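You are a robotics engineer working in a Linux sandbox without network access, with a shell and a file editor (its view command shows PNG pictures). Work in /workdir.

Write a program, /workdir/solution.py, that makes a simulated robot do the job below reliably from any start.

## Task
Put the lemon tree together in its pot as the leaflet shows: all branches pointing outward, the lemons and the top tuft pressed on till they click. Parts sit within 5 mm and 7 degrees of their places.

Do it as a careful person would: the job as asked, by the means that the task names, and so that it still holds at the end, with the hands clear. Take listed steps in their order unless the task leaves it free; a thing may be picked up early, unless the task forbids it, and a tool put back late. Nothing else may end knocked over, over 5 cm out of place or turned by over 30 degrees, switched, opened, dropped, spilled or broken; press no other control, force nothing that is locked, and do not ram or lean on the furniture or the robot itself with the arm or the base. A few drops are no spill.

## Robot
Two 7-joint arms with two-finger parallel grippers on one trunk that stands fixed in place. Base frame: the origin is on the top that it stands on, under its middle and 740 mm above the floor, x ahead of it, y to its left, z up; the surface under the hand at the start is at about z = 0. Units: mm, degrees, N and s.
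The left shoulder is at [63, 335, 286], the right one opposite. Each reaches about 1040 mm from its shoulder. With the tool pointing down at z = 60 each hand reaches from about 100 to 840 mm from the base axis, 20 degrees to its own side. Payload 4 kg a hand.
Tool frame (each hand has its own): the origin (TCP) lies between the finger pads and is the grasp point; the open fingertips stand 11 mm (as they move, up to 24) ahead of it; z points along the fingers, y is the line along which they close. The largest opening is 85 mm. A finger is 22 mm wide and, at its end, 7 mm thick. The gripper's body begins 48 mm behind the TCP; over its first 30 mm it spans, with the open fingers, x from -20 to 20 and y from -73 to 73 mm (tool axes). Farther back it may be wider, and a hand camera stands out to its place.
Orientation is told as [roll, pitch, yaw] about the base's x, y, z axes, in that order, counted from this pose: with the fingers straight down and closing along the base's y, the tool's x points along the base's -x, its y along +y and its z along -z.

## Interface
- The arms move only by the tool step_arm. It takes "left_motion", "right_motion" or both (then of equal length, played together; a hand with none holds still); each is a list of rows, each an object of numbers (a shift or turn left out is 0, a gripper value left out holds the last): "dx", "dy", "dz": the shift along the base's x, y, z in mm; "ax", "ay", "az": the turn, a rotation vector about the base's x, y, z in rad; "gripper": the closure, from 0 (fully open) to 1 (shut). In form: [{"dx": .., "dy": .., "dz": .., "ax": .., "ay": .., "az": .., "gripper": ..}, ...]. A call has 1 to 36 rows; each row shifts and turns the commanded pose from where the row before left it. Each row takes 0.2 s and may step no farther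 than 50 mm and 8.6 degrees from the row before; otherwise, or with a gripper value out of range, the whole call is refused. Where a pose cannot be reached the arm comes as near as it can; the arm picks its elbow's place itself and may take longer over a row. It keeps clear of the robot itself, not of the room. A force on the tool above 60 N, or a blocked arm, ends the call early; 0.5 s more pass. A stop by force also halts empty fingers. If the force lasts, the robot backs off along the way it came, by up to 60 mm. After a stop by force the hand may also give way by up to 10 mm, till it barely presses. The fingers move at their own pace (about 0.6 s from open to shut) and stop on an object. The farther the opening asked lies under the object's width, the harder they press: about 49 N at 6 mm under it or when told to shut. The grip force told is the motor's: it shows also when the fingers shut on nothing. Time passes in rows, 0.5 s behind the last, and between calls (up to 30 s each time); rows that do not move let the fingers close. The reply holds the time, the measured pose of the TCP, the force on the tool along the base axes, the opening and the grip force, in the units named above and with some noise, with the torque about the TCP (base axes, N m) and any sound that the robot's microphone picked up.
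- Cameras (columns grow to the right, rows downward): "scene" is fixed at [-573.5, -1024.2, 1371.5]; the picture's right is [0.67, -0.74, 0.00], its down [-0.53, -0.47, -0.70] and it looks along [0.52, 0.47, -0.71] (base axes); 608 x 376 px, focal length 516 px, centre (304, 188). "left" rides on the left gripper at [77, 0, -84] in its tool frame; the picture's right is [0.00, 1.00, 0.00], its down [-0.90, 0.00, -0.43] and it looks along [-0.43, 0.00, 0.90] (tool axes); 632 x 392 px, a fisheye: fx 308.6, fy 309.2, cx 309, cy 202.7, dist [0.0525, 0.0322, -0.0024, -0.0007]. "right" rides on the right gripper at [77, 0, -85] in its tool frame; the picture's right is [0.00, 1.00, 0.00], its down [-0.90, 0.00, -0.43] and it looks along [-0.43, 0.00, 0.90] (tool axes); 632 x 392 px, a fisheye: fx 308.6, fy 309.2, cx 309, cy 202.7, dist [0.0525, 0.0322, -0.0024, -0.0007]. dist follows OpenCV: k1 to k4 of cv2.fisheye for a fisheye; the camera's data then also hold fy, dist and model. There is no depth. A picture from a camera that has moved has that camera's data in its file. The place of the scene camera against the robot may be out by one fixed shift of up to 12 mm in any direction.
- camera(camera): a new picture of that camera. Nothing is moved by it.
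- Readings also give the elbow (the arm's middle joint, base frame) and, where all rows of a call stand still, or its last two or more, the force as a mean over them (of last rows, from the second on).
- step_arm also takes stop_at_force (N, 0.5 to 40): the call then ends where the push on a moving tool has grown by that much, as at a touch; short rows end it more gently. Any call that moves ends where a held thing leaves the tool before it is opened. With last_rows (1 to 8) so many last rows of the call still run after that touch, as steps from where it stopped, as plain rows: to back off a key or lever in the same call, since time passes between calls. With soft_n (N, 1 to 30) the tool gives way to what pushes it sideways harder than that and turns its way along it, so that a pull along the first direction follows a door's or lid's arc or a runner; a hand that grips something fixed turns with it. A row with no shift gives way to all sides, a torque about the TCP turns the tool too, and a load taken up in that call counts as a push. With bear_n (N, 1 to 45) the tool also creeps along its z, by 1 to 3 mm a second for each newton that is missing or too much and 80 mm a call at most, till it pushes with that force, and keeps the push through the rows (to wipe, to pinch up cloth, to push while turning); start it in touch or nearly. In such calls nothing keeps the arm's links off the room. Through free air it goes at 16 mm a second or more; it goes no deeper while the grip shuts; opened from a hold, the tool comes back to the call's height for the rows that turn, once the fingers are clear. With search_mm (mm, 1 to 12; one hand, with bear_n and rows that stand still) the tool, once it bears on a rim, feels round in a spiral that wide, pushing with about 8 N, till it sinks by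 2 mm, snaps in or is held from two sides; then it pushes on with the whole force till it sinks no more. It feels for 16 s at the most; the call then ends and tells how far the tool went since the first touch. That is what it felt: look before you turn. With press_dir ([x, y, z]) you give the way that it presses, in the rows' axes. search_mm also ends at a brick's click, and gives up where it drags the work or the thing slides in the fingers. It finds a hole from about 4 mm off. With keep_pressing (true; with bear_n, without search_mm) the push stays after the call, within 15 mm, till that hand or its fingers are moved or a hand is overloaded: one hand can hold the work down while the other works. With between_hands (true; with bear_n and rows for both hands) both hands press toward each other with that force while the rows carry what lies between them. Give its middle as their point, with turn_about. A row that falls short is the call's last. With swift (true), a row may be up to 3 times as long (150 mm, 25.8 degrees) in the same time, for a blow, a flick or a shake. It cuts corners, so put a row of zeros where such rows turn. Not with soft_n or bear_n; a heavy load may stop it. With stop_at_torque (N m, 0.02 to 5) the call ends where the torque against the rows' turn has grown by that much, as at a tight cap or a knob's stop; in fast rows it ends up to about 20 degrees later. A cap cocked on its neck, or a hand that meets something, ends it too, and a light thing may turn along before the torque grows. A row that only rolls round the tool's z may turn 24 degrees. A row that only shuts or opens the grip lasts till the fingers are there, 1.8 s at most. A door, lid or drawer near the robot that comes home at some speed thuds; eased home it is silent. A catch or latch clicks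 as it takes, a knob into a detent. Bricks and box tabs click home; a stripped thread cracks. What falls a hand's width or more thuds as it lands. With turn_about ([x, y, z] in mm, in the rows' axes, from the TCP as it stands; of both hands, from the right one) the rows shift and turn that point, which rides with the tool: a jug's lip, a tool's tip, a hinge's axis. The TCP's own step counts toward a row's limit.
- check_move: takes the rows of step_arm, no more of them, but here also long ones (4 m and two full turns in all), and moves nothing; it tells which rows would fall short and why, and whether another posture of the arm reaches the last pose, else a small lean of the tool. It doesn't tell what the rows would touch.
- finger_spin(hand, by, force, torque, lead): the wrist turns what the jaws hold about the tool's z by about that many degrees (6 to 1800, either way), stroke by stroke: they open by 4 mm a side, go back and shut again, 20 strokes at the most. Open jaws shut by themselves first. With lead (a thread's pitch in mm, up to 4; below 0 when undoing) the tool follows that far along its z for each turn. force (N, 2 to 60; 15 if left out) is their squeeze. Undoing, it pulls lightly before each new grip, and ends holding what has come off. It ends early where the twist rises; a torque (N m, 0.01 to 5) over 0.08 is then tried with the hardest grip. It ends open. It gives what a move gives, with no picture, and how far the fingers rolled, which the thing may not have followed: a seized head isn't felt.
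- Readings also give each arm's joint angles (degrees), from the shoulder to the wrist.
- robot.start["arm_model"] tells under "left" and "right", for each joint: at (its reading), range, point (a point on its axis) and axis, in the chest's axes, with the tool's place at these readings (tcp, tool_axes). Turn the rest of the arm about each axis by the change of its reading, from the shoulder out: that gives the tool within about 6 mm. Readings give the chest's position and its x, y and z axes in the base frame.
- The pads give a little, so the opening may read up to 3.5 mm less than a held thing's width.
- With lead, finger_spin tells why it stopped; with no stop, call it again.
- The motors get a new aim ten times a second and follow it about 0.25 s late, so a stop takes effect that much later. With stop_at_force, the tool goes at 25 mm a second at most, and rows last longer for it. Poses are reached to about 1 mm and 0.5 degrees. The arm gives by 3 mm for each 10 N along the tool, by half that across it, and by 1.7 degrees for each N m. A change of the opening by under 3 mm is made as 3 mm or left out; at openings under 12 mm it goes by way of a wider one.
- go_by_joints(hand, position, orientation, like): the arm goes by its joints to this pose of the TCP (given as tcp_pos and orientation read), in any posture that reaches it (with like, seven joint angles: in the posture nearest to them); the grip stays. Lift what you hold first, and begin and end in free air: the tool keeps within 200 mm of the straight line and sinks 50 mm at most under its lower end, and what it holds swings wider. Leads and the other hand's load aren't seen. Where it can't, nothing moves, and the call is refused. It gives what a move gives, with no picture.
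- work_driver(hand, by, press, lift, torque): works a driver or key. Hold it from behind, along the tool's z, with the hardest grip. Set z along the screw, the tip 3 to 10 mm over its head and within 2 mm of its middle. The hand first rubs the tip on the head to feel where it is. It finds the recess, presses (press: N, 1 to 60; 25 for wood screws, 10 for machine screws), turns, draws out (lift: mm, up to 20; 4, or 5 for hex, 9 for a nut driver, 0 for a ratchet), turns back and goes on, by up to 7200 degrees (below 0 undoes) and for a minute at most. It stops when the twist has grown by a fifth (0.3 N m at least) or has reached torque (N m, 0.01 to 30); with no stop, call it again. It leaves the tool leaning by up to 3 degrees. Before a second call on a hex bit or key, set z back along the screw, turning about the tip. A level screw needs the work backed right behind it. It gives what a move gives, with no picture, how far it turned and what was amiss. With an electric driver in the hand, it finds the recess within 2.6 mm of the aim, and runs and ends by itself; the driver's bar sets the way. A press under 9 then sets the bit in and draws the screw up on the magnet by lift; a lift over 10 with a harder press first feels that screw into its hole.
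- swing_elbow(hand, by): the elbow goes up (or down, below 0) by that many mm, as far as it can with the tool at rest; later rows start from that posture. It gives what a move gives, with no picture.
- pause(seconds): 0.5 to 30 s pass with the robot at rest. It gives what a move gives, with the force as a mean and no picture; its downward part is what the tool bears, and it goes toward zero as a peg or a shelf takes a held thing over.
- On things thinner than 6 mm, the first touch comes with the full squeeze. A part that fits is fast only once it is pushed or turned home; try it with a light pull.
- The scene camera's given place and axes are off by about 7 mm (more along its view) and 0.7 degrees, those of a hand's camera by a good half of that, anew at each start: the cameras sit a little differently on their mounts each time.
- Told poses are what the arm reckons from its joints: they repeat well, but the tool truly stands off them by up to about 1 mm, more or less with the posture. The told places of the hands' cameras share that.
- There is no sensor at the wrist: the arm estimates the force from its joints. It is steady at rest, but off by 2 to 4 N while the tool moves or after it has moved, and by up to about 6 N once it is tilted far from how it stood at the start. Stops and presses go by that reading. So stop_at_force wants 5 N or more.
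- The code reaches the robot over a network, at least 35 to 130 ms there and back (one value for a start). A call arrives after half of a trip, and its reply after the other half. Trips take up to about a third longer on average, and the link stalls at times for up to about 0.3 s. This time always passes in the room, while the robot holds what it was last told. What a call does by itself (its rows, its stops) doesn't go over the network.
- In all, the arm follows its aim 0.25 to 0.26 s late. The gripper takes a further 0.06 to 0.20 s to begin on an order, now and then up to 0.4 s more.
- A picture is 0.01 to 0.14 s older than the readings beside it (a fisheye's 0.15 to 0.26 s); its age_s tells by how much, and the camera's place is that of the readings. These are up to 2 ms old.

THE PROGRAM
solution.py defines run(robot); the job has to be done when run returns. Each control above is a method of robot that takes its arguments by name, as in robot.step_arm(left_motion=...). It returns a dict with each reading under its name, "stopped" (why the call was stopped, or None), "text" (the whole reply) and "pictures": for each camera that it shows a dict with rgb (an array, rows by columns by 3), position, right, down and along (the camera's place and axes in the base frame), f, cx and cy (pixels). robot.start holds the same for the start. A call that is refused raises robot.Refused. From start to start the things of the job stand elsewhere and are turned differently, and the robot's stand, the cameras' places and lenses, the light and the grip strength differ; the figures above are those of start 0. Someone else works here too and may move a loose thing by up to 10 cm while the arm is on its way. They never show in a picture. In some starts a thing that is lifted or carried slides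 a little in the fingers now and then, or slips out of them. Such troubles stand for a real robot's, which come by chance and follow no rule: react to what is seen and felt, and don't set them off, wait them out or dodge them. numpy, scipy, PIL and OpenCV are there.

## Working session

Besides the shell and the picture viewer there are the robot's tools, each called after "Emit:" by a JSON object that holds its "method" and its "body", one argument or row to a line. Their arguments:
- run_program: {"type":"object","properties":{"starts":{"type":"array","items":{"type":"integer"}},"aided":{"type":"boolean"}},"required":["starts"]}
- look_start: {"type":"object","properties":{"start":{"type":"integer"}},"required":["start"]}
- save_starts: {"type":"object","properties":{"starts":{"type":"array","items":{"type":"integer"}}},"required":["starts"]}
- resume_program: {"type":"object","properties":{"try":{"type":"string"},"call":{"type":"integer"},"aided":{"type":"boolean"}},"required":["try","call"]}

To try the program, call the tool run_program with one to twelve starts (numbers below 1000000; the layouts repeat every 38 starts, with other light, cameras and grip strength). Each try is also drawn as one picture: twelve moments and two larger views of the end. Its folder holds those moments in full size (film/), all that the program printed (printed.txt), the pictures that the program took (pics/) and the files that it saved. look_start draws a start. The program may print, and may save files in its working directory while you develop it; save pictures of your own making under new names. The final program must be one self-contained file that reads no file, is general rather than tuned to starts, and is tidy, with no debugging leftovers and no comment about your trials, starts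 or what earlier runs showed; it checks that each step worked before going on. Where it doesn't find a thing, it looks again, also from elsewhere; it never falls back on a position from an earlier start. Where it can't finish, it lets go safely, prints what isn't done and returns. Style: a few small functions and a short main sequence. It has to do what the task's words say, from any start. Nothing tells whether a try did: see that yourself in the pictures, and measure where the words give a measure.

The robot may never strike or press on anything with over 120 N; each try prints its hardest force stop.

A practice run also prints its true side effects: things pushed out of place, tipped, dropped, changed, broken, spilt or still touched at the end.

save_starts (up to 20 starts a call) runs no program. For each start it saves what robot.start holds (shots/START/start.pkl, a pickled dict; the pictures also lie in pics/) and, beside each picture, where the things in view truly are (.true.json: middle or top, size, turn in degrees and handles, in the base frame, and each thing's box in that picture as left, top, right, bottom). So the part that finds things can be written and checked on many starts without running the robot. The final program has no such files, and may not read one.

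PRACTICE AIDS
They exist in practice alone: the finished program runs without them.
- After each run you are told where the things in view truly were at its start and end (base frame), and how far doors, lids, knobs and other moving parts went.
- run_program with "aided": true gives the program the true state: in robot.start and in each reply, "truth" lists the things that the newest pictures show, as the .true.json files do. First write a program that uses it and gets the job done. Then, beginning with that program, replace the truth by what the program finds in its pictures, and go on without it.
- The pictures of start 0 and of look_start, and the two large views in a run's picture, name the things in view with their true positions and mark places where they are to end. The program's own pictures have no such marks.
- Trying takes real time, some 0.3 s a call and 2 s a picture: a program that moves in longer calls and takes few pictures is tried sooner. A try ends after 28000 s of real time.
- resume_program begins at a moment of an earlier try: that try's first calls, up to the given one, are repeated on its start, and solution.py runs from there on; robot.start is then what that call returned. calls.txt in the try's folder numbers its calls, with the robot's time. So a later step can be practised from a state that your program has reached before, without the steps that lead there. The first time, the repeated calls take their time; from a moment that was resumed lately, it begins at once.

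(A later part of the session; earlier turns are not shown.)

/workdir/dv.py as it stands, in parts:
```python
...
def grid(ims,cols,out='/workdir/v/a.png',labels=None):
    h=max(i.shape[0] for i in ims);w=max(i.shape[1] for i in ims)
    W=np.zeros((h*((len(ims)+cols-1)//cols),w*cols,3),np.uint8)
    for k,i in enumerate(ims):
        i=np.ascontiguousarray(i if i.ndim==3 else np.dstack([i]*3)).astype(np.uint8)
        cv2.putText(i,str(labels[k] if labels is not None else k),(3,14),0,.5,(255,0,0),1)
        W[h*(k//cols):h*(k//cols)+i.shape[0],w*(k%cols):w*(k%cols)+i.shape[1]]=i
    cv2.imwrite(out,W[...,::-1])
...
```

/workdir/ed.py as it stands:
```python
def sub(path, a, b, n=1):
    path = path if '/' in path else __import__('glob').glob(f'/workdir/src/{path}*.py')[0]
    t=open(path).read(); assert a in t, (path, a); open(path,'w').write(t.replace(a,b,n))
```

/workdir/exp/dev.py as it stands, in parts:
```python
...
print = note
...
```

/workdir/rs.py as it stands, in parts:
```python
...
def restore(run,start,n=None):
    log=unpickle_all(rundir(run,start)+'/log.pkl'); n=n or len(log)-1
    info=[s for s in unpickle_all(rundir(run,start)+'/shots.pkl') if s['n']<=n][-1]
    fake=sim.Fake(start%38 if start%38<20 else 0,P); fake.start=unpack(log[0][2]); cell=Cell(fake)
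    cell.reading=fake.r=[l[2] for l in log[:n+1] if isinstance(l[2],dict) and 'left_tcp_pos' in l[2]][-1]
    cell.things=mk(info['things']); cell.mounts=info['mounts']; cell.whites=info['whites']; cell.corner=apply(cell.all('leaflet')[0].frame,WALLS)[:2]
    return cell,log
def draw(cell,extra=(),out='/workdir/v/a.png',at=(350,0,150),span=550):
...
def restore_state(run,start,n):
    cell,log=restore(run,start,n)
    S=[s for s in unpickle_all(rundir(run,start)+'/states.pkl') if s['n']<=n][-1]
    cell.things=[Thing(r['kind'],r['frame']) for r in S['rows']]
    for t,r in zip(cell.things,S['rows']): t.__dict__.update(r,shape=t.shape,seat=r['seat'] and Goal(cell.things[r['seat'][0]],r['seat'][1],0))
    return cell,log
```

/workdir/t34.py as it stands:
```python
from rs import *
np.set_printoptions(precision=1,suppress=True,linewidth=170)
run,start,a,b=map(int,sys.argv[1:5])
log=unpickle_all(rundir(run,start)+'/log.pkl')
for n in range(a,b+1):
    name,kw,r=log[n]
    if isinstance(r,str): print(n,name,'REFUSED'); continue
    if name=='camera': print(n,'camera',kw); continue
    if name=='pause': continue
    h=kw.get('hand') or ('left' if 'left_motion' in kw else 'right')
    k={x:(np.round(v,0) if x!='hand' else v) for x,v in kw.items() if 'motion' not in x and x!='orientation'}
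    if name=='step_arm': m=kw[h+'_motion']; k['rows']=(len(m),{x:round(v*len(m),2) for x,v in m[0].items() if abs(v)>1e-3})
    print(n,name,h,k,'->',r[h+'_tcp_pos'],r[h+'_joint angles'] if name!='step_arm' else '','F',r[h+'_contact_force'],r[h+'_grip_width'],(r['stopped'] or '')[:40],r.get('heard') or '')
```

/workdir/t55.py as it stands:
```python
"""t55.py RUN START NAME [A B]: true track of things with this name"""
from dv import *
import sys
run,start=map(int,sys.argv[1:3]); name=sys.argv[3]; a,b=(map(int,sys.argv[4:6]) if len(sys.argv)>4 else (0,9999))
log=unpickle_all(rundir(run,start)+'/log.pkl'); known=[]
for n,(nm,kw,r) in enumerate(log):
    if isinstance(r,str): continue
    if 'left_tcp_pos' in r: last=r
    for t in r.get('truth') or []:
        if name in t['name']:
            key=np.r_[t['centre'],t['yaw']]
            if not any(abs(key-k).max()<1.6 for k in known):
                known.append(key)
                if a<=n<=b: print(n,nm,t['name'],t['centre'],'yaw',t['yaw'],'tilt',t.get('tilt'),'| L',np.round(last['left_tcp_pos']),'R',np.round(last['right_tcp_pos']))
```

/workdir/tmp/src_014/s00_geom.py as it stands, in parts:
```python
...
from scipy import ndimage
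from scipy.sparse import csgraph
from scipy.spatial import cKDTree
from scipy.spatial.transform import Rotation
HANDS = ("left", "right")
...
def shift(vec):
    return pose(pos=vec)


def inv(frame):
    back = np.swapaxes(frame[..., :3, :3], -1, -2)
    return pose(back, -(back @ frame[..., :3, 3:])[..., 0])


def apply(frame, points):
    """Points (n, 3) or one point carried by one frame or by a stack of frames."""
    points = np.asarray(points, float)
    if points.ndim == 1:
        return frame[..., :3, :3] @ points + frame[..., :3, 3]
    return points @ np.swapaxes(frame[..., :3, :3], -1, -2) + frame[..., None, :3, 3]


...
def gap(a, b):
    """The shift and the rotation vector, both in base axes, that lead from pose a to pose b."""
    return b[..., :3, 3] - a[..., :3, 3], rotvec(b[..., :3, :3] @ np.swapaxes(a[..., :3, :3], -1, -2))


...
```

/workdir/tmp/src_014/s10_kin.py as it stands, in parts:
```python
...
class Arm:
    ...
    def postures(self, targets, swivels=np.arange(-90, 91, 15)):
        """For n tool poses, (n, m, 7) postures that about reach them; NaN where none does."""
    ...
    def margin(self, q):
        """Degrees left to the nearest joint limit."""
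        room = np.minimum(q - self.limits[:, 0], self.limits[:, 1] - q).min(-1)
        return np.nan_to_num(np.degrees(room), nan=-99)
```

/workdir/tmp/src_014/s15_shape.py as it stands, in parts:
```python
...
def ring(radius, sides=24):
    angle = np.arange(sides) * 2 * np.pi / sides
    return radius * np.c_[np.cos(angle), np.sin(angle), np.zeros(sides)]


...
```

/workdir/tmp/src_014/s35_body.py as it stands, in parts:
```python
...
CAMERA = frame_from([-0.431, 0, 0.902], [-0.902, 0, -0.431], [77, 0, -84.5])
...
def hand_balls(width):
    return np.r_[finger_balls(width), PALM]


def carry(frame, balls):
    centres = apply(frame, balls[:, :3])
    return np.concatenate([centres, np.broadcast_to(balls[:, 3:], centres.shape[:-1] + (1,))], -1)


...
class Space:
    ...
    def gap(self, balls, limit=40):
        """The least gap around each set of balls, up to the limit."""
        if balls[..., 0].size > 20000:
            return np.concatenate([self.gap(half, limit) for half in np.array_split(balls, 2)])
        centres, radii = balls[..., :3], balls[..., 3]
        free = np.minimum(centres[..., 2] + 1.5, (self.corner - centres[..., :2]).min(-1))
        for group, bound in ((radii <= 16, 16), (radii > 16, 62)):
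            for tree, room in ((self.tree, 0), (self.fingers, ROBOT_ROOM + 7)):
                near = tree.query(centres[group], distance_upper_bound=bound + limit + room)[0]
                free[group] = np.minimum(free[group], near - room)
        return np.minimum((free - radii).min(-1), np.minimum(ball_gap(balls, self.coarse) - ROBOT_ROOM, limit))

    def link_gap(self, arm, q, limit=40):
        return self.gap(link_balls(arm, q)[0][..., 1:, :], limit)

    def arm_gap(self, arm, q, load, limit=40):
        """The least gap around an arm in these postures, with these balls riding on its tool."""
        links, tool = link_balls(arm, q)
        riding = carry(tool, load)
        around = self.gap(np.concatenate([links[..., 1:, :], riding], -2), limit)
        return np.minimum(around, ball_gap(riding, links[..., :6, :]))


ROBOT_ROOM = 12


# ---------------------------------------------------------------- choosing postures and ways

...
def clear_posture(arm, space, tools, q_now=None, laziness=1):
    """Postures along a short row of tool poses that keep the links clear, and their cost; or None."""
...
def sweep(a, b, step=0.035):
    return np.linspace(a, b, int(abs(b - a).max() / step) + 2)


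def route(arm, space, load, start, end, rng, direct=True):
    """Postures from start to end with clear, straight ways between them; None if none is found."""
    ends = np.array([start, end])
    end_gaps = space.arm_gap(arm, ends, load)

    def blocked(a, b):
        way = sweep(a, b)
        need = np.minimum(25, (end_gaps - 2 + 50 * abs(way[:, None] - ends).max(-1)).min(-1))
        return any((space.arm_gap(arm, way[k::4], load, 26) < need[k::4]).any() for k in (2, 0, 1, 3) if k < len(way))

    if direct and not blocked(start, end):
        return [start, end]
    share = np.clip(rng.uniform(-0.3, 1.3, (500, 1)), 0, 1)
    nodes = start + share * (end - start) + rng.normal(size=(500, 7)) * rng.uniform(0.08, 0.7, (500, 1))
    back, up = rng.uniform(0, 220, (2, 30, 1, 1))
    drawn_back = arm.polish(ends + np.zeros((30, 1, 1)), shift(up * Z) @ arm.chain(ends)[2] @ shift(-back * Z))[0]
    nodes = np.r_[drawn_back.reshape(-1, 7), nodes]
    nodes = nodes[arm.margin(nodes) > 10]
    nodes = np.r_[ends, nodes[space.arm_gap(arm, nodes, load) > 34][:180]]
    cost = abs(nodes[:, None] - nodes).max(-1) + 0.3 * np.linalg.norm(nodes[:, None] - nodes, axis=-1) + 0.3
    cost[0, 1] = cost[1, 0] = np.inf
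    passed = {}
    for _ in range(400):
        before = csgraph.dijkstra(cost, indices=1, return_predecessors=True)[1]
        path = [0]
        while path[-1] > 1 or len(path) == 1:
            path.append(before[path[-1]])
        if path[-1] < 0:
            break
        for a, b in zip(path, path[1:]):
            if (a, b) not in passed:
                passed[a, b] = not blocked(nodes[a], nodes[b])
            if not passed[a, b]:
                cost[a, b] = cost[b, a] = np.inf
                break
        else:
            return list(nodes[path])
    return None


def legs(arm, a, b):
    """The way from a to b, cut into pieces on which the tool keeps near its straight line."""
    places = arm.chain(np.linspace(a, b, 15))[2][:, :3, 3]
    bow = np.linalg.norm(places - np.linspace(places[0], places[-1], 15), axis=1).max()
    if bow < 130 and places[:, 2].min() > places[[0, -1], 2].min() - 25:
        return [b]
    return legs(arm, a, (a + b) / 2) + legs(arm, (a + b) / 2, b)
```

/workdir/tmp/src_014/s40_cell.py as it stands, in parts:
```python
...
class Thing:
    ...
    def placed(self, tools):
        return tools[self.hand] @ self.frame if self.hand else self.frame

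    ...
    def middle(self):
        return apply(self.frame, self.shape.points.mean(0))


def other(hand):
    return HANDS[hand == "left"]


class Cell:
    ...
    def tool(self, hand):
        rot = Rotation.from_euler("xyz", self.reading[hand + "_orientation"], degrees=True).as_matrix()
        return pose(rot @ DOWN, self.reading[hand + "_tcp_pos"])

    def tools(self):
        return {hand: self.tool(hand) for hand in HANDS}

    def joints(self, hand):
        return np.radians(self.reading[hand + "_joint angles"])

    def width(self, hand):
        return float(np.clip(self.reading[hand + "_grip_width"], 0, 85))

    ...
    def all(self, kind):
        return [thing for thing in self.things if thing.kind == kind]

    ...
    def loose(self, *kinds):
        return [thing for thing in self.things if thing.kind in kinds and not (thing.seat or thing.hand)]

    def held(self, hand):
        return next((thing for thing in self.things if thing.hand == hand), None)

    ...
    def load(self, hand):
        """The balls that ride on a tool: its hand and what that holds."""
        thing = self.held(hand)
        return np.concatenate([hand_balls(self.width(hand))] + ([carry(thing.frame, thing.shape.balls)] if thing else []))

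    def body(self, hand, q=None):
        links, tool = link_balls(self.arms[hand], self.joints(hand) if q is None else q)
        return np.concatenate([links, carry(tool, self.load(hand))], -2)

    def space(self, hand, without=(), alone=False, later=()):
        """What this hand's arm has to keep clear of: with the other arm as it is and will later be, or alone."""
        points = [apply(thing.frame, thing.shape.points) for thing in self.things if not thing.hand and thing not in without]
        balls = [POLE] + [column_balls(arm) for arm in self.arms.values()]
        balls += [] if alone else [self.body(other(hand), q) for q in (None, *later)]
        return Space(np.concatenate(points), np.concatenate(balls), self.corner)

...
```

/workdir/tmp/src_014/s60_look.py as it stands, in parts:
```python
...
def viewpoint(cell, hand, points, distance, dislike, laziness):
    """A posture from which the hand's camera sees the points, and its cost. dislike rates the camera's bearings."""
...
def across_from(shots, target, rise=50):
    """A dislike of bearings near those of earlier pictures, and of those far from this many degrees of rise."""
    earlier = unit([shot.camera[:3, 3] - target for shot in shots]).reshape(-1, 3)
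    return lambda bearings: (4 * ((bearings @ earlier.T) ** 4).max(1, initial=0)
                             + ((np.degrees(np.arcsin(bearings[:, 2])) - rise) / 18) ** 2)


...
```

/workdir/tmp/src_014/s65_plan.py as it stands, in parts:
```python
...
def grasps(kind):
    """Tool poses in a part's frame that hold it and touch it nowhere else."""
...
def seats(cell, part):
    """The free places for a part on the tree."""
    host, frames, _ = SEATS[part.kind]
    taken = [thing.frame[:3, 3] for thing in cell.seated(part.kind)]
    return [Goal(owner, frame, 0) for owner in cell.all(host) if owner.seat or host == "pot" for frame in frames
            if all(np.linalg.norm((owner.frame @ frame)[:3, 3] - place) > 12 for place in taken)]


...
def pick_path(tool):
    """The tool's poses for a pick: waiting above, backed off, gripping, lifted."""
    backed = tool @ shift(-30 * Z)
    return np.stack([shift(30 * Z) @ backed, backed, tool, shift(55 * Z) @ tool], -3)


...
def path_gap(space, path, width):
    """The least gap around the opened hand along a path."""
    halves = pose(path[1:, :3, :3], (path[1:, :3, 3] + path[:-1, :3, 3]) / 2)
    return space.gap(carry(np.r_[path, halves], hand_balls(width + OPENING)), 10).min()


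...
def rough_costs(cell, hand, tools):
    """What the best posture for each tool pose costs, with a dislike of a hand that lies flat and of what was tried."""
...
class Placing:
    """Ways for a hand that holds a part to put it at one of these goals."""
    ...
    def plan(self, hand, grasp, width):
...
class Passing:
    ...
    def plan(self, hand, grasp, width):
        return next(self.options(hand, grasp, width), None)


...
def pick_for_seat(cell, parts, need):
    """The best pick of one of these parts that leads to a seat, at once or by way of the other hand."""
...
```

```bash
cd /workdir && export OMP_NUM_THREADS=1 OPENBLAS_NUM_THREADS=1 && grep -n "left the tool\|slipped out\|has slid" runs/01[0-4]*/notes.txt | grep -v "^runs/014.*slipped" | cut -c1-150; python3 t34.py 14 54 360 372; python3 t55.py 14 54 lemon 360 380; python3 t34.py 14 40 120 130; cat t40.py | head -30
```

```text
runs/011_start11/notes.txt:281:[978 t=1729 r=1957 c=282] Trying again, as the sprig has slid in the fingers.
runs/013_start56/notes.txt:221:[774 t=1259 r=1739 c=256]   stopped go_by_joints stopped (right hand): the held thing left the tool; the commanded pose
runs/013_start56/notes.txt:222:[774 t=1259 r=1739 c=256] Trying again, as the sprig slipped out.
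runs/014_start90/notes.txt:85:[335 t=648 r=930 c=153] Trying again, as the branch has slid in the fingers.
361 camera {'camera': 'left'}
362 go_by_joints left {'hand': 'left', 'position': array([513., 102., 245.]), 'like': array([ 31.,  29.,   2.,  80.,   4.,  70., -48.])} -> [513.2, 101.5, 245.2] [30.7, 28.9, 1.9, 79.6, 4.1, 70.5, -48.4] F [0.0, 0.8, -2.2] 43.5  
363 go_by_joints left {'hand': 'left', 'position': array([414., -48., 264.]), 'like': array([ 33.,  33., -25.,  72.,  13.,  78., -18.])} -> [414.0, -48.4, 264.9] [33.3, 32.9, -23.8, 72.2, 12.6, 77.9, -17.1] F [0.1, 2.0, 0.2] 43.5  
364 step_arm left {'rows': (1, {'gripper': 0.32})} -> [414.1, -48.2, 264.7]  F [0.0, 2.0, 0.5] 57.6  
366 step_arm left {'rows': (1, {'gripper': 1.0})} -> [414.0, -48.2, 264.6]  F [0.0, 2.0, 0.5] 0.0  
367 step_arm left {'rows': (1, {})} -> [414.0, -48.2, 264.6]  F [0.0, 2.1, 0.5] 0.0  
368 step_arm left {'rows': (1, {'dy': -0.2, 'dz': 0.3})} -> [414.0, -48.2, 264.6]  F [0.0, 2.1, 0.5] 0.0  
369 go_by_joints left {'hand': 'left', 'position': array([478.,  27., 192.]), 'like': array([  7.,  39., -23.,  82., -13.,  65., -41.])} -> [478.9, 27.2, 192.9] [8.4, 38.8, -21.0, 81.8, -14.7, 65.4, -40.3] F [-1.5, 1.8, -2.5] 0.0  snap
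370 step_arm left {'rows': (1, {})} -> [478.0, 27.0, 192.5]  F [-1.8, 1.1, -1.7] 85.1  
372 camera {'camera': 'left'}
362 go_by_joints imitation lemon [514.0, 102.0, 240.0] yaw -132.0 tilt 4 | L [513. 102. 245.] R [ 280. -419.  440.]
363 go_by_joints imitation lemon [414.0, -48.0, 260.0] yaw 170.0 tilt 1 | L [414. -48. 265.] R [ 280. -419.  440.]
364 step_arm imitation lemon [418.0, -49.0, 205.0] yaw -177.0 tilt 3 | L [414. -48. 265.] R [ 280. -419.  440.]
369 go_by_joints imitation lemon [419.0, -69.0, 214.0] yaw -172.0 tilt 7 | L [479.  27. 193.] R [ 280. -419.  440.]
370 step_arm imitation lemon [426.0, -35.0, 203.0] yaw -162.0 tilt 3 | L [478.  27. 192.] R [ 280. -419.  440.]
120 go_by_joints left {'hand': 'left', 'position': array([438.,  60., 216.]), 'like': array([ 30.,  34., -26.,  84.,  29.,  78.,  53.])} -> [438.0, 59.7, 215.9] [31.3, 33.6, -24.0, 83.6, 28.2, 77.8, 53.0] F [0.0, -0.5, 0.9] 85.3  
122 camera {'camera': 'left'}
123 go_by_joints left {'hand': 'left', 'position': array([551., 157., 205.]), 'like': array([  3.,  50., -19.,  56.,  -2.,  94.,  36.])} -> [551.4, 157.1, 205.0] [3.2, 49.4, -18.8, 56.3, -1.9, 93.6, 36.3] F [-1.2, -0.2, 0.0] 85.3  
125 camera {'camera': 'left'}
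126 go_by_joints left {'hand': 'left', 'position': array([281., 419., 440.]), 'like': array([-22., -10.,   0.,  91.,   0.,  99.,  82.])} -> [280.3, 419.2, 439.7] [-20.9, -10.1, 1.3, 91.1, 0.1, 99.0, 82.0] F [0.4, 0.3, 0.5] 85.3  
127 go_by_joints right {'hand': 'right', 'position': array([ 497., -150.,  357.]), 'like': array([46., 20., 17., 76., 14., 83., 41.])} -> [496.4, -150.7, 357.6] [43.0, 20.0, 12.5, 76.0, 15.0, 82.8, 39.4] F [-0.7, 0.5, 0.2] 85.3  
128 go_by_joints right {'hand': 'right', 'position': array([392., 219., 114.]), 'like': array([67., 53., -0., 61., 20., 65., 12.])} -> [391.1, 218.1, 113.3] [68.0, 53.4, 1.1, 61.0, 19.3, 65.1, 12.2] F [-1.2, 1.3, -0.8] 85.3  
130 camera {'camera': 'right'}
"""in-hand drift by the truth: centre in the tool frame along each hold"""
from dv import *
from s40_cell import *
import sys
np.set_printoptions(precision=0,suppress=True,linewidth=200)
NAME={'long branch':'branch','blossom sprig':'sprig','imitation lemon':'lemon','leaf tuft':'tuft'}
run=int(sys.argv[1])
for start in map(int,sys.argv[2:]):
    log=unpickle_all(rundir(run,start)+'/log.pkl'); print('start',start); holds={h:[] for h in HANDS}
    def flush(h):
        H=holds[h]; holds[h]=[]
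        if len(H)<3: return
        C=np.array([x[1] for x in H]); d=np.linalg.norm(np.diff(C,axis=0),axis=1); W=np.array([x[2] for x in H])
        J=[(H[i+1][0],log[H[i+1][0]][0][:4],(C[i+1]-C[i]),H[i+1][4]) for i in np.flatnonzero(d>2.6)]
        if J or np.ptp(W)>1.2: print('  ',h,H[0][3],H[0][0],'-',H[-1][0],'w %.1f..%.1f'%(W[0],W[-1]),J[:4])
    for n,(name,kw,r) in enumerate(log):
        if isinstance(r,str) or 'left_tcp_pos' not in r: continue
        for h in HANDS:
            if r[h+'_grasp_force']<15: flush(h); continue
            T=pose(Rotation.from_euler('xyz',r[h+'_orientation'],degrees=True).as_matrix()@DOWN,r[h+'_tcp_pos'])
            L=[(np.linalg.norm(apply(inv(T),np.array(t['centre'],float))-[0,0,10]),t) for t in r.get('truth') or [] if 'pot' not in t['name'] and 'board' not in t['name'] and (not holds[h] or t['name']==holds[h][0][3])]
            if L and min(x[0] for x in L)<75:
                t=min(L,key=lambda x:x[0])[1]; holds[h].append((n,apply(inv(T),np.array(t['centre'],float)),r[h+'_grip_width'],t['name'],round(float(np.linalg.norm(r[h+'_contact_force'])))))
```

```bash
cd /workdir && export OMP_NUM_THREADS=1 OPENBLAS_NUM_THREADS=1 && awk '{n=substr($1,2)+0} n>=660' runs/014_start77/notes.txt | grep -v "  fit" | cut -c1-150 | head -60
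```

```text
[662 t=1177 r=1514 c=242]  aimed off [-0.5 -0.1 24.4] tilt 0.3 F [ 1.1  0.1 -0.7] w 43.6 truth d=[ 0.5  0.7 -0.7] tilt 1/1
[669 t=1184 r=1524 c=242]  lowered off [-0.  -0.5  0.8] tilt 2.4 F [1.8 0.2 2.7] w 43.6 truth d=[ 0.6  0.5 -0.3] tilt 1/1
[678 t=1194 r=1540 c=242]  pressed True peak 25 off [ 0.9 -0.4  0.4] tilt 2.4 F [1.5 0.2 2.7] w 43.6 truth d=[ 0.6  0.4 -1. ] tilt 2/1
[686 t=1201 r=1548 c=243]  sits True [ 0.5 -0.  -0.6] 0.9d truth d=[ 0.4  0.3 -0.5] tilt 2/3
[686 t=1201 r=1548 c=243] == fetch thin trunk
[701 t=1241 r=1597 c=256]  inspected thin trunk [191. -96.  22.] truth d=[ 0.2  1.  -1.1] tilt 90/90
[704 t=1250 r=1611 c=262] Trying again, as no clear way for the left arm.
[704 t=1250 r=1611 c=262] == fetch thin trunk
[718 t=1289 r=1649 c=275]  inspected thin trunk [191. -96.  23.] truth d=[ 0.4  1.1 -1.7] tilt 90/90
[721 t=1301 r=1687 c=284] Trying again, as no clear way for the left arm.
[721 t=1301 r=1687 c=284] == fetch thin trunk
[731 t=1335 r=1738 c=298]  inspected thin trunk [191. -97.  22.] truth d=[ 0.4  1.5 -1. ] tilt 90/90
[733 t=1346 r=1753 c=305] Trying again, as no clear way for the left arm.
[733 t=1346 r=1753 c=305] -- search table
[784 t=1426 r=1820 c=311]  unseen []
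[784 t=1426 r=1820 c=311] == fetch thin trunk
[793 t=1464 r=1885 c=331]  inspected thin trunk [191. -97.  22.] truth d=[ 0.4  1.6 -1.2] tilt 90/90
[795 t=1477 r=1909 c=341] Trying again, as no clear way for the left arm.
[795 t=1477 r=1909 c=341] == fetch thin trunk
[804 t=1505 r=1944 c=353]  inspected thin trunk [190. -97.  22.] truth d=[ 0.7  1.5 -1.1] tilt 90/90
[814 t=1526 r=1965 c=360]  held left cost 13.2 w 12.2->12.4 tool tilt 52 skew 45 grip 45.7
[817 t=1530 r=1970 c=360] -- mount left cost 1.0 tool tilt 60
[818 t=1537 r=1990 c=370] Trying again, as no clear way for the left arm.
[818 t=1537 r=1990 c=370] -- mount left cost 4.0 tool tilt 60
[819 t=1548 r=2011 c=379] Trying again, as no clear way for the left arm.
[819 t=1548 r=2011 c=379] -- mount left cost 5.2 tool tilt 61
[820 t=1557 r=2027 c=386] Trying again, as no clear way for the left arm.
[820 t=1557 r=2027 c=386] -- mount left cost 7.0 tool tilt 60
[821 t=1567 r=2049 c=396] Trying again, as no clear way for the left arm.
[821 t=1567 r=2049 c=396] -- mount left cost 8.2 tool tilt 61
[822 t=1576 r=2073 c=403] Trying again, as no clear way for the left arm.
[822 t=1576 r=2078 c=406] -- mount left cost 10.0 tool tilt 60
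[823 t=1587 r=2101 c=415] Trying again, as no clear way for the left arm.
[823 t=1587 r=2101 c=415] -- put down left
[824 t=1596 r=2117 c=422] Trying again, as no clear way for the left arm.
[824 t=1596 r=2117 c=422] -- put down left
[834 t=1629 r=2152 c=428] -- search table
[881 t=1696 r=2204 c=432]  unseen []
[881 t=1696 r=2204 c=432] == fetch thin trunk
[890 t=1717 r=2223 c=435]  inspected thin trunk [278. 361.  22.] truth d=[ 0.   0.3 -1. ] tilt 90/90
[899 t=1741 r=2242 c=437]  held right cost 1.9 w 41.6->41.6 tool tilt 45 skew 90 grip 45.5
[902 t=1745 r=2247 c=437] Stopping, as a thin trunk could not be put on.
[902 t=1745 r=2247 c=437] -- put down right
[912 t=1766 r=2262 c=437] Not done: 1 thin trunk not on, 1 tuft not on, 4 sprig not on.
```

```bash
cd /workdir && export OMP_NUM_THREADS=1 OPENBLAS_NUM_THREADS=1 && cat > t56.py <<'EOF'
from rs import *
np.set_printoptions(precision=0,suppress=True,linewidth=170)
outs=[]; cases=[]
cell,log=restore_state(14,77,704)
pick=pick_for_seat(cell,cell.loose('thin trunk'),2.5); print(pick.cost,pick.hand,np.degrees(pick.postures[0]),np.degrees(cell.joints(pick.hand)))
h=pick.hand; sp=cell.space(h); print(sp.arm_gap(cell.arms[h],np.r_[cell.joints(h)[None],pick.postures],cell.load(h)), sp.link_gap(cell.arms[h],pick.postures))
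draw(cell,[cell.body(h,pick.postures[0])],out='/workdir/v/b0.png',span=500,at=(250,0,350))
cell,log=restore_state(14,77,817); h='left'; part=cell.held(h)
place=Placing(cell,part,seats(cell,part),.3).plan(h,inv(part.frame),cell.width(h)); print(place.cost,np.degrees(place.postures[0]),np.degrees(cell.joints(h)))
sp=cell.space(h); print(sp.arm_gap(cell.arms[h],np.r_[cell.joints(h)[None],place.postures],cell.load(h)))
draw(cell,[cell.body(h,place.postures[0])],out='/workdir/v/b1.png',span=500,at=(250,0,350))
im=np.vstack([cv2.imread(f'v/b{i}.png') for i in range(2)]); cv2.imwrite('v/a.png',cv2.resize(im,None,fx=.8,fy=.8,interpolation=cv2.INTER_AREA))
EOF
python3 t56.py
```

```text
7.143085705950329 left [ 95.  62. -17.  75.  44.  94. -96.] [ 24. -13.  33.  91.   7. 100. 100.]
[40. 19. 19.  4. 24.] [25. 19. 27. 38.]
0.9700787345974221 [ -9.  24. -36. 114. -56.  59. 124.] [ 93.  60. -18.  79.  45.  93.  83.]
[14. 26.  6. -0. -2. 23.]
```

View /workdir/v/a.png

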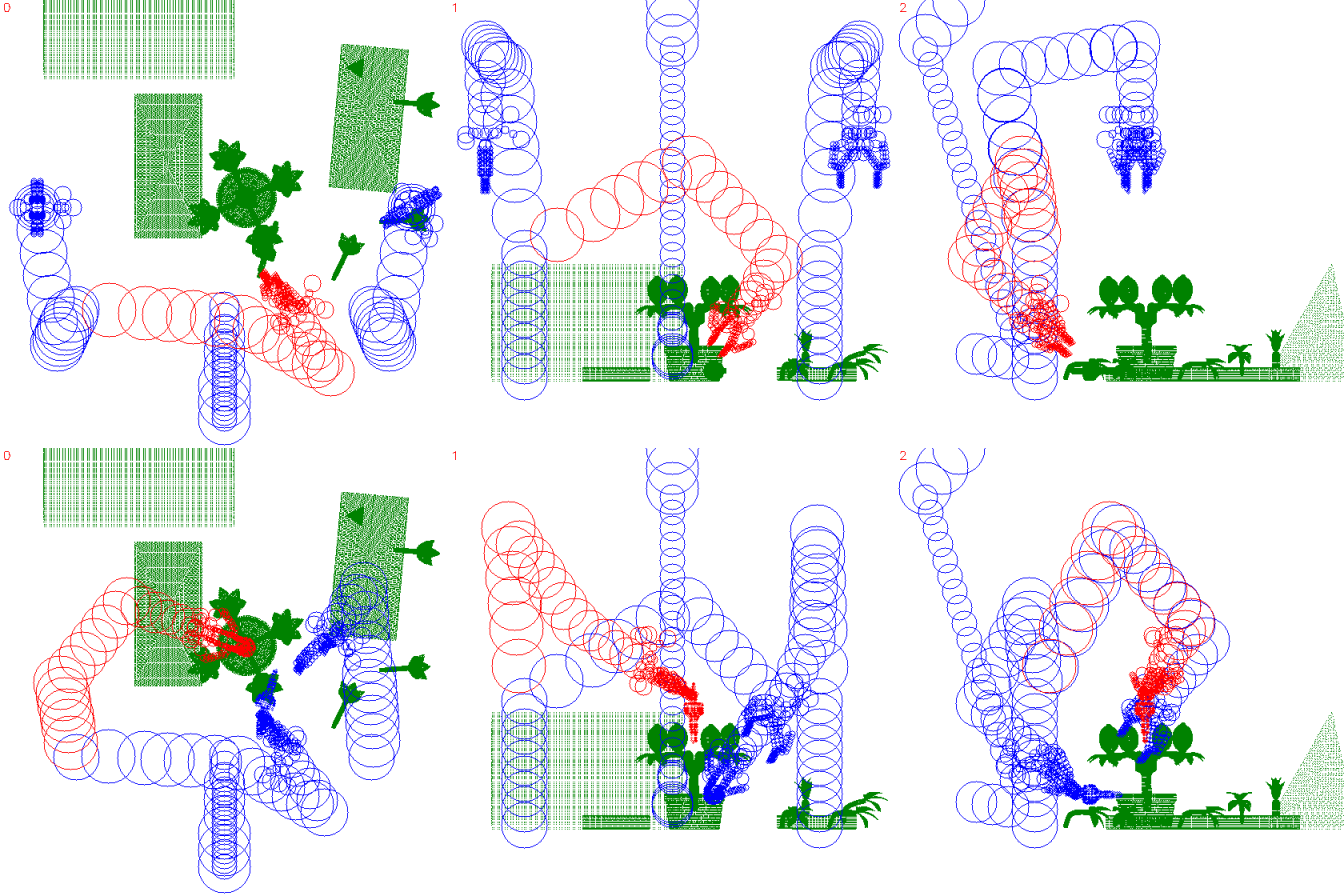

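```bash
cd /workdir && export OMP_NUM_THREADS=1 OPENBLAS_NUM_THREADS=1 && cat > t57.py <<'EOF'
"""collect hard routing cases -> tmp/routes.pkl"""
from rs import *
import types
cases=[]
def add(name,cell,h,q): cases.append((name,cell.arms[h],cell.space(h),cell.load(h),cell.joints(h),q))
cell,log=restore_state(14,77,704); cell.reading['left_grip_width']=28
pick=pick_for_seat(cell,cell.loose('thin trunk'),2.5); add('77in',cell,pick.hand,pick.postures[0])
for n in (817,819):
    cell,log=restore_state(14,77,n); h='left'; part=cell.held(h)
    place=Placing(cell,part,seats(cell,part),.3).plan(h,inv(part.frame),cell.width(h)); add(f'77out{n}',cell,h,place.postures[0])
for start,n in ((19,160),(19,371),(17,797),(56,816),(15,561),(48,220),(52,687),(6,187),(6,691),(12,368)):
    cell,log=restore(13,start,n)
    hand=[h for h in HANDS if cell.held(h)][0]; part=cell.held(hand); o=other(hand)
    pts=apply(part.placed(cell.tools()),ring(9,6)-4*Z); shots=[types.SimpleNamespace(camera=cell.tool(h)@CAMERA) for h in HANDS]
    q,c=viewpoint(cell,o,pts,165,across_from(shots,pts.mean(0),30),1); add(f'obs{start}_{n}',cell,o,q)
pickle.dump(cases,open('tmp/routes.pkl','wb'))
EOF
python3 t57.py
cat > t58.py <<'EOF'
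from rs import *
cases=pickle.load(open('tmp/routes.pkl','rb'))
def rrt(arm,space,load,start,end,rng,N=1200):
    ends=np.array([start,end]); end_gaps=space.arm_gap(arm,ends,load)
    def reach(a,b):
        """how far it is clear"""
        way=sweep(a,b); need=np.minimum(25,(end_gaps-2+50*abs(way[:,None]-ends).max(-1)).min(-1))
        for k in range(1,len(way),6):
            bad=space.arm_gap(arm,way[k:k+6],load,26)<need[k:k+6]
            if bad.any(): return way[:k+np.argmax(bad)],False
        return way,True
    trees=[[[start]],[[end]]]
    def extend(tree,target,limit):
        path=tree[np.argmin([np.linalg.norm(p[-1]-target) for p in tree])]
        d=target-path[-1]; far=abs(d).max()
        way,whole=reach(path[-1],path[-1]+d*min(1,limit/far))
        if whole: tree.append(path+[way[-1]]); return far<=limit
        if len(way)>3: tree.append(path+[way[-2]])
        return False
    for i in range(N):
        side=int(len(trees[1])<len(trees[0])) if i%3 else (i//3)%2
        a,b=trees[side],trees[1-side]
        target=a[rng.integers(len(a))][-1]+rng.normal(size=7)*rng.uniform(.1,.8)
        if arm.margin(target)<10: continue
        n=len(a); extend(a,target,.7)
        if len(a)>n and extend(b,a[-1][-1],9): return trees[0][-1]+trees[1][-1][-2::-1],i
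    return None,(len(trees[0]),len(trees[1]))
for name,arm,space,load,a,b in cases[int(sys.argv[1])::2]:
    out=[]
    for seed in range(2):
        t=time.time(); w=route(arm,space,load,a,b,np.random.default_rng(seed)); out.append(f'prm {w and len(w)} {time.time()-t:.0f}s')
        t=time.time(); w,i=rrt(arm,space,load,a,b,np.random.default_rng(seed)); out.append(f'rrt {w and len(w)} {i} {time.time()-t:.0f}s')
    print(name,*out,sep=' | ',flush=True)
EOF
(python3 t58.py 0 > tmp/a.txt 2>&1 &) ; python3 t58.py 1; sleep 25; cat tmp/a.txt
```

```text
77out817 | prm None 5s | rrt 14 87 1s | prm 5 5s | rrt 10 189 1s
obs19_160 | prm None 4s | rrt 11 125 1s | prm None 4s | rrt 14 99 1s
obs17_797 | prm None 1s | rrt 14 134 0s | prm None 1s | rrt 8 65 0s
obs15_561 | prm None 3s | rrt None (145, 145) 4s | prm None 4s | rrt 21 603 3s
obs52_687 | prm None 6s | rrt None (217, 218) 5s | prm None 6s | rrt 24 1072 5s
obs6_691 | prm None 4s | rrt 13 254 0s | prm None 3s | rrt 23 525 1s
77in | prm None 4s | rrt 10 118 0s | prm 3 1s | rrt 8 135 0s
77out819 | prm None 5s | rrt 17 202 1s | prm None 5s | rrt 27 651 4s
obs19_371 | prm None 5s | rrt 22 369 1s | prm None 5s | rrt 19 168 1s
obs56_816 | prm None 3s | rrt None (359, 359) 3s | prm None 3s | rrt None (324, 323) 4s
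obs48_220 | prm None 3s | rrt 8 19 0s | prm None 3s | rrt 13 79 0s
obs6_187 | prm None 2s | rrt 27 1186 4s | prm None 3s | rrt 28 1027 3s
obs12_368 | prm None 2s | rrt None (362, 361) 4s | prm None 2s | rrt None (385, 385) 4s
```

```bash
cd /workdir && export OMP_NUM_THREADS=1 OPENBLAS_NUM_THREADS=1 && cat > tmp/p1.py <<'EOF'
import re
from ed import sub
s=open('src/s35_body.py').read()
a=s.index('def route('); b=s.index('def legs(')
s=s[:a]+'''def route(arm, space, load, start, end, rng, direct=True):
    """Postures from start to end with clear, straight ways between them, grown at random from both; None if none is found."""
    ends = np.array([start, end])
    end_gaps = space.arm_gap(arm, ends, load)

    def reach(a, b):
        """The last posture from a to b that leaves room, which may be less near the ends."""
        way = sweep(a, b)
        need = np.minimum(25, (end_gaps - 2 + 50 * abs(way[:, None] - ends).max(-1)).min(-1))
        for k in range(1, len(way), 6):
            tight = space.arm_gap(arm, way[k:k + 6], load, 26) < need[k:k + 6]
            if tight.any():
                return way[max(0, k + np.argmax(tight) - 2)]
        return b

    def extend(tree, target):
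        way = tree[np.argmin(np.linalg.norm([way[-1] - target for way in tree], axis=1))]
        last = reach(way[-1], target)
        if last is target or abs(last - way[-1]).max() > 0.05:
            tree.append(way + [last])
            return last

    def shortened(way, whole=True):
        k = next(k for k in range(len(way) - 2 + whole, 0, -1) if k == 1 or reach(way[0], way[k]) is way[k])
        return way[:1] + (shortened(way[k:]) if way[k + 1:] else way[k:])

    if direct and reach(start, end) is end:
        return [start, end]
    trees = [[start]], [[end]]
    for count in range(1500):
        own, far = sorted(trees, key=len)[::1 if count % 4 else -1]
        target = own[rng.integers(len(own))][-1] + rng.normal(size=7) * rng.uniform(0.1, 0.4)
        last = extend(own, target) if arm.margin(target) > 10 else None
        if last is not None and extend(far, last) is last:
            return shortened(trees[0][-1] + trees[1][-1][-2::-1], direct)
    return None


'''+s[b:]
open('src/s35_body.py','w').write(s)
sub('s35','''        free = np.minimum(centres[..., 2] + 1.5, (self.corner - centres[..., :2]).min(-1))
''','''        heights, from_walls = centres[..., 2], self.corner - centres[..., :2]
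        free = np.minimum.reduce([heights + 1.5, from_walls.min(-1), np.maximum(heights - 300, (OWN_ROOM - from_walls).min(-1))])
''')
sub('s35','''ROBOT_ROOM = 12
''','''ROBOT_ROOM = 12
# Farther from the walls than this, the arms keep high, over whatever may stand beside the table.
OWN_ROOM = (1120, 1750)
''')
sub('s00','from scipy.sparse import csgraph\n','')
EOF
PYTHONPATH=. python3 tmp/p1.py
cat > t58.py <<'EOF'
from rs import *
cases=pickle.load(open('tmp/routes.pkl','rb'))
for name,arm,space,load,a,b in cases[int(sys.argv[1])::2]:
    out=[]
    for seed in range(4):
        t=time.time(); w=route(arm,space,load,a,b,np.random.default_rng(seed)); out.append(f'{w and (len(w),round(sum(np.degrees(abs(np.diff(w,axis=0)).max(1)))))} {time.time()-t:.0f}s')
    print(name,round(np.degrees(abs(a-b).max())),*out,sep=' | ',flush=True)
EOF
(python3 t58.py 0 > tmp/a.txt 2>&1 &) ; python3 t58.py 1; sleep 5; cat tmp/a.txt
```

```text
77out817 | 102 | (4, 189) 1s | (5, 157) 1s | (5, 178) 2s | (4, 173) 2s
obs19_160 | 106 | (6, 174) 5s | None 9s | (5, 253) 3s | (5, 211) 1s
obs17_797 | 94 | (4, 184) 1s | (5, 185) 1s | (5, 214) 1s | (5, 167) 1s
obs15_561 | 125 | None 6s | None 9s | None 8s | (6, 274) 8s
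obs52_687 | 172 | None 10s | None 9s | (8, 272) 2s | None 7s
obs6_691 | 129 | (5, 195) 2s | (6, 240) 2s | None 5s | (6, 192) 1s
77in | 196 | (4, 243) 1s | (4, 277) 2s | (4, 207) 1s | (3, 219) 2s
77out819 | 102 | (6, 219) 3s | (4, 206) 5s | (6, 182) 7s | (5, 214) 10s
obs19_371 | 123 | (6, 223) 1s | (6, 277) 1s | (8, 225) 2s | (5, 203) 1s
obs56_816 | 97 | None 5s | None 5s | None 6s | None 5s
obs48_220 | 98 | (5, 239) 1s | (4, 175) 1s | (5, 155) 1s | (5, 200) 1s
obs6_187 | 110 | None 6s | None 7s | (9, 268) 2s | None 6s
```

```bash
cd /workdir && export OMP_NUM_THREADS=1 OPENBLAS_NUM_THREADS=1 && cat > t59.py <<'EOF'
from rs import *
import s65_plan as P
np.set_printoptions(precision=1,suppress=True,linewidth=170)
ims=[]
for start,n,kind in ((38,589,'lemon'),(79,645,'lemon'),(45,1083,'sprig'),(40,881,'tuft')):
    cell,log=restore_state(14,start,n); part=cell.loose(kind)[0]; pot=cell.all('pot')[0]
    print(start,kind,part.middle(),'axis',part.frame[:3,2],'pot',pot.frame[:3,3],'corner',cell.corner)
    frames,widths,costs,_=grasps(kind); space=cell.space('left',[part],alone=True); tools=part.frame@frames
    ok=tools[:,2,2]<.1
    for op in (16,8):
        g=np.full(len(tools),-99.)
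        for w in np.unique(widths): r=ok&(widths==w); g[r]=space.gap(carry(tools[r],hand_balls(w+op)),10)
        u=np.flatnonzero(g>.3); print(' opening',op,'best gap',g.max().round(1),'usable',len(u))
        for h in HANDS if len(u) else ():
            rc=rough_costs(cell,h,tools[u]); v=u[np.isfinite(rc)]
            res=[0,0,0,0]
            for i in v[:200]:
                T=tools[i]
                for j,path in enumerate((pick_path(T),np.stack([T@shift(-80*Z),T@shift(-30*Z),T,shift(10*Z)@T@shift(-70*Z)]))):
                    if path_gap(space,path,widths[i]+op-16)>.3:
                        res[2*j]+=1; res[2*j+1]+=bool(clear_posture(cell.arms[h],space,path))
            print('  ',h,'reach',len(v),'up: gap/posture',res[:2],'back:',res[2:])
    im=np.full((400,400,3),255,np.uint8); c=pot.frame[:2,3]
    for t in cell.things:
        p=apply(t.frame,t.shape.points); q=((c-p[:,:2])[:,::-1]*.8+200).astype(int); k=((q>=0)&(q<400)).all(1)
        im[q[k,1],q[k,0]]=(0,0,255) if t is part else (0,150,0) if t.seat else (120,120,120)
    p=apply(part.frame,part.shape.points); q=((c-p[:,:2])[:,::-1]*.8+200).astype(int).clip(0,399); im[q[:,1],q[:,0]]=(0,0,255)
    ims.append(im)
grid(ims,4)
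EOF
python3 t59.py
```

```text
38 lemon [431.8 -74.7  22.7] axis [0.9 0.4 0.1] pot [ 400.3 -151.6    0. ] corner [783. 790.]
 opening 16 best gap -2.2 usable 0
 opening 8 best gap -1.9 usable 0
79 lemon [409.7 109.7  23. ] axis [-0.9 -0.4  0.1] pot [415.6   8.3  -0. ] corner [798. 925.]
 opening 16 best gap 0.9 usable 2
   left reach 2 up: gap/posture [0, 0] back: [0, 0]
   right reach 0 up: gap/posture [0, 0] back: [0, 0]
 opening 8 best gap 2.8 usable 2
   left reach 2 up: gap/posture [0, 0] back: [0, 0]
   right reach 0 up: gap/posture [0, 0] back: [0, 0]
45 sprig [425.7 215.6  31.4] axis [0.1 0.3 0.9] pot [351.4 223.3   0.5] corner [ 783. 1120.]
 opening 16 best gap -0.5 usable 0
 opening 8 best gap 0.6 usable 1
   left reach 1 up: gap/posture [1, 1] back: [1, 1]
   right reach 1 up: gap/posture [1, 0] back: [1, 0]
40 tuft [751.3 101.5  12.3] axis [-0.4  0.9  0.1] pot [590.1  77.1  -0.8] corner [ 783. 1080.]
 opening 16 best gap -8.6 usable 0
 opening 8 best gap -6.3 usable 0
```

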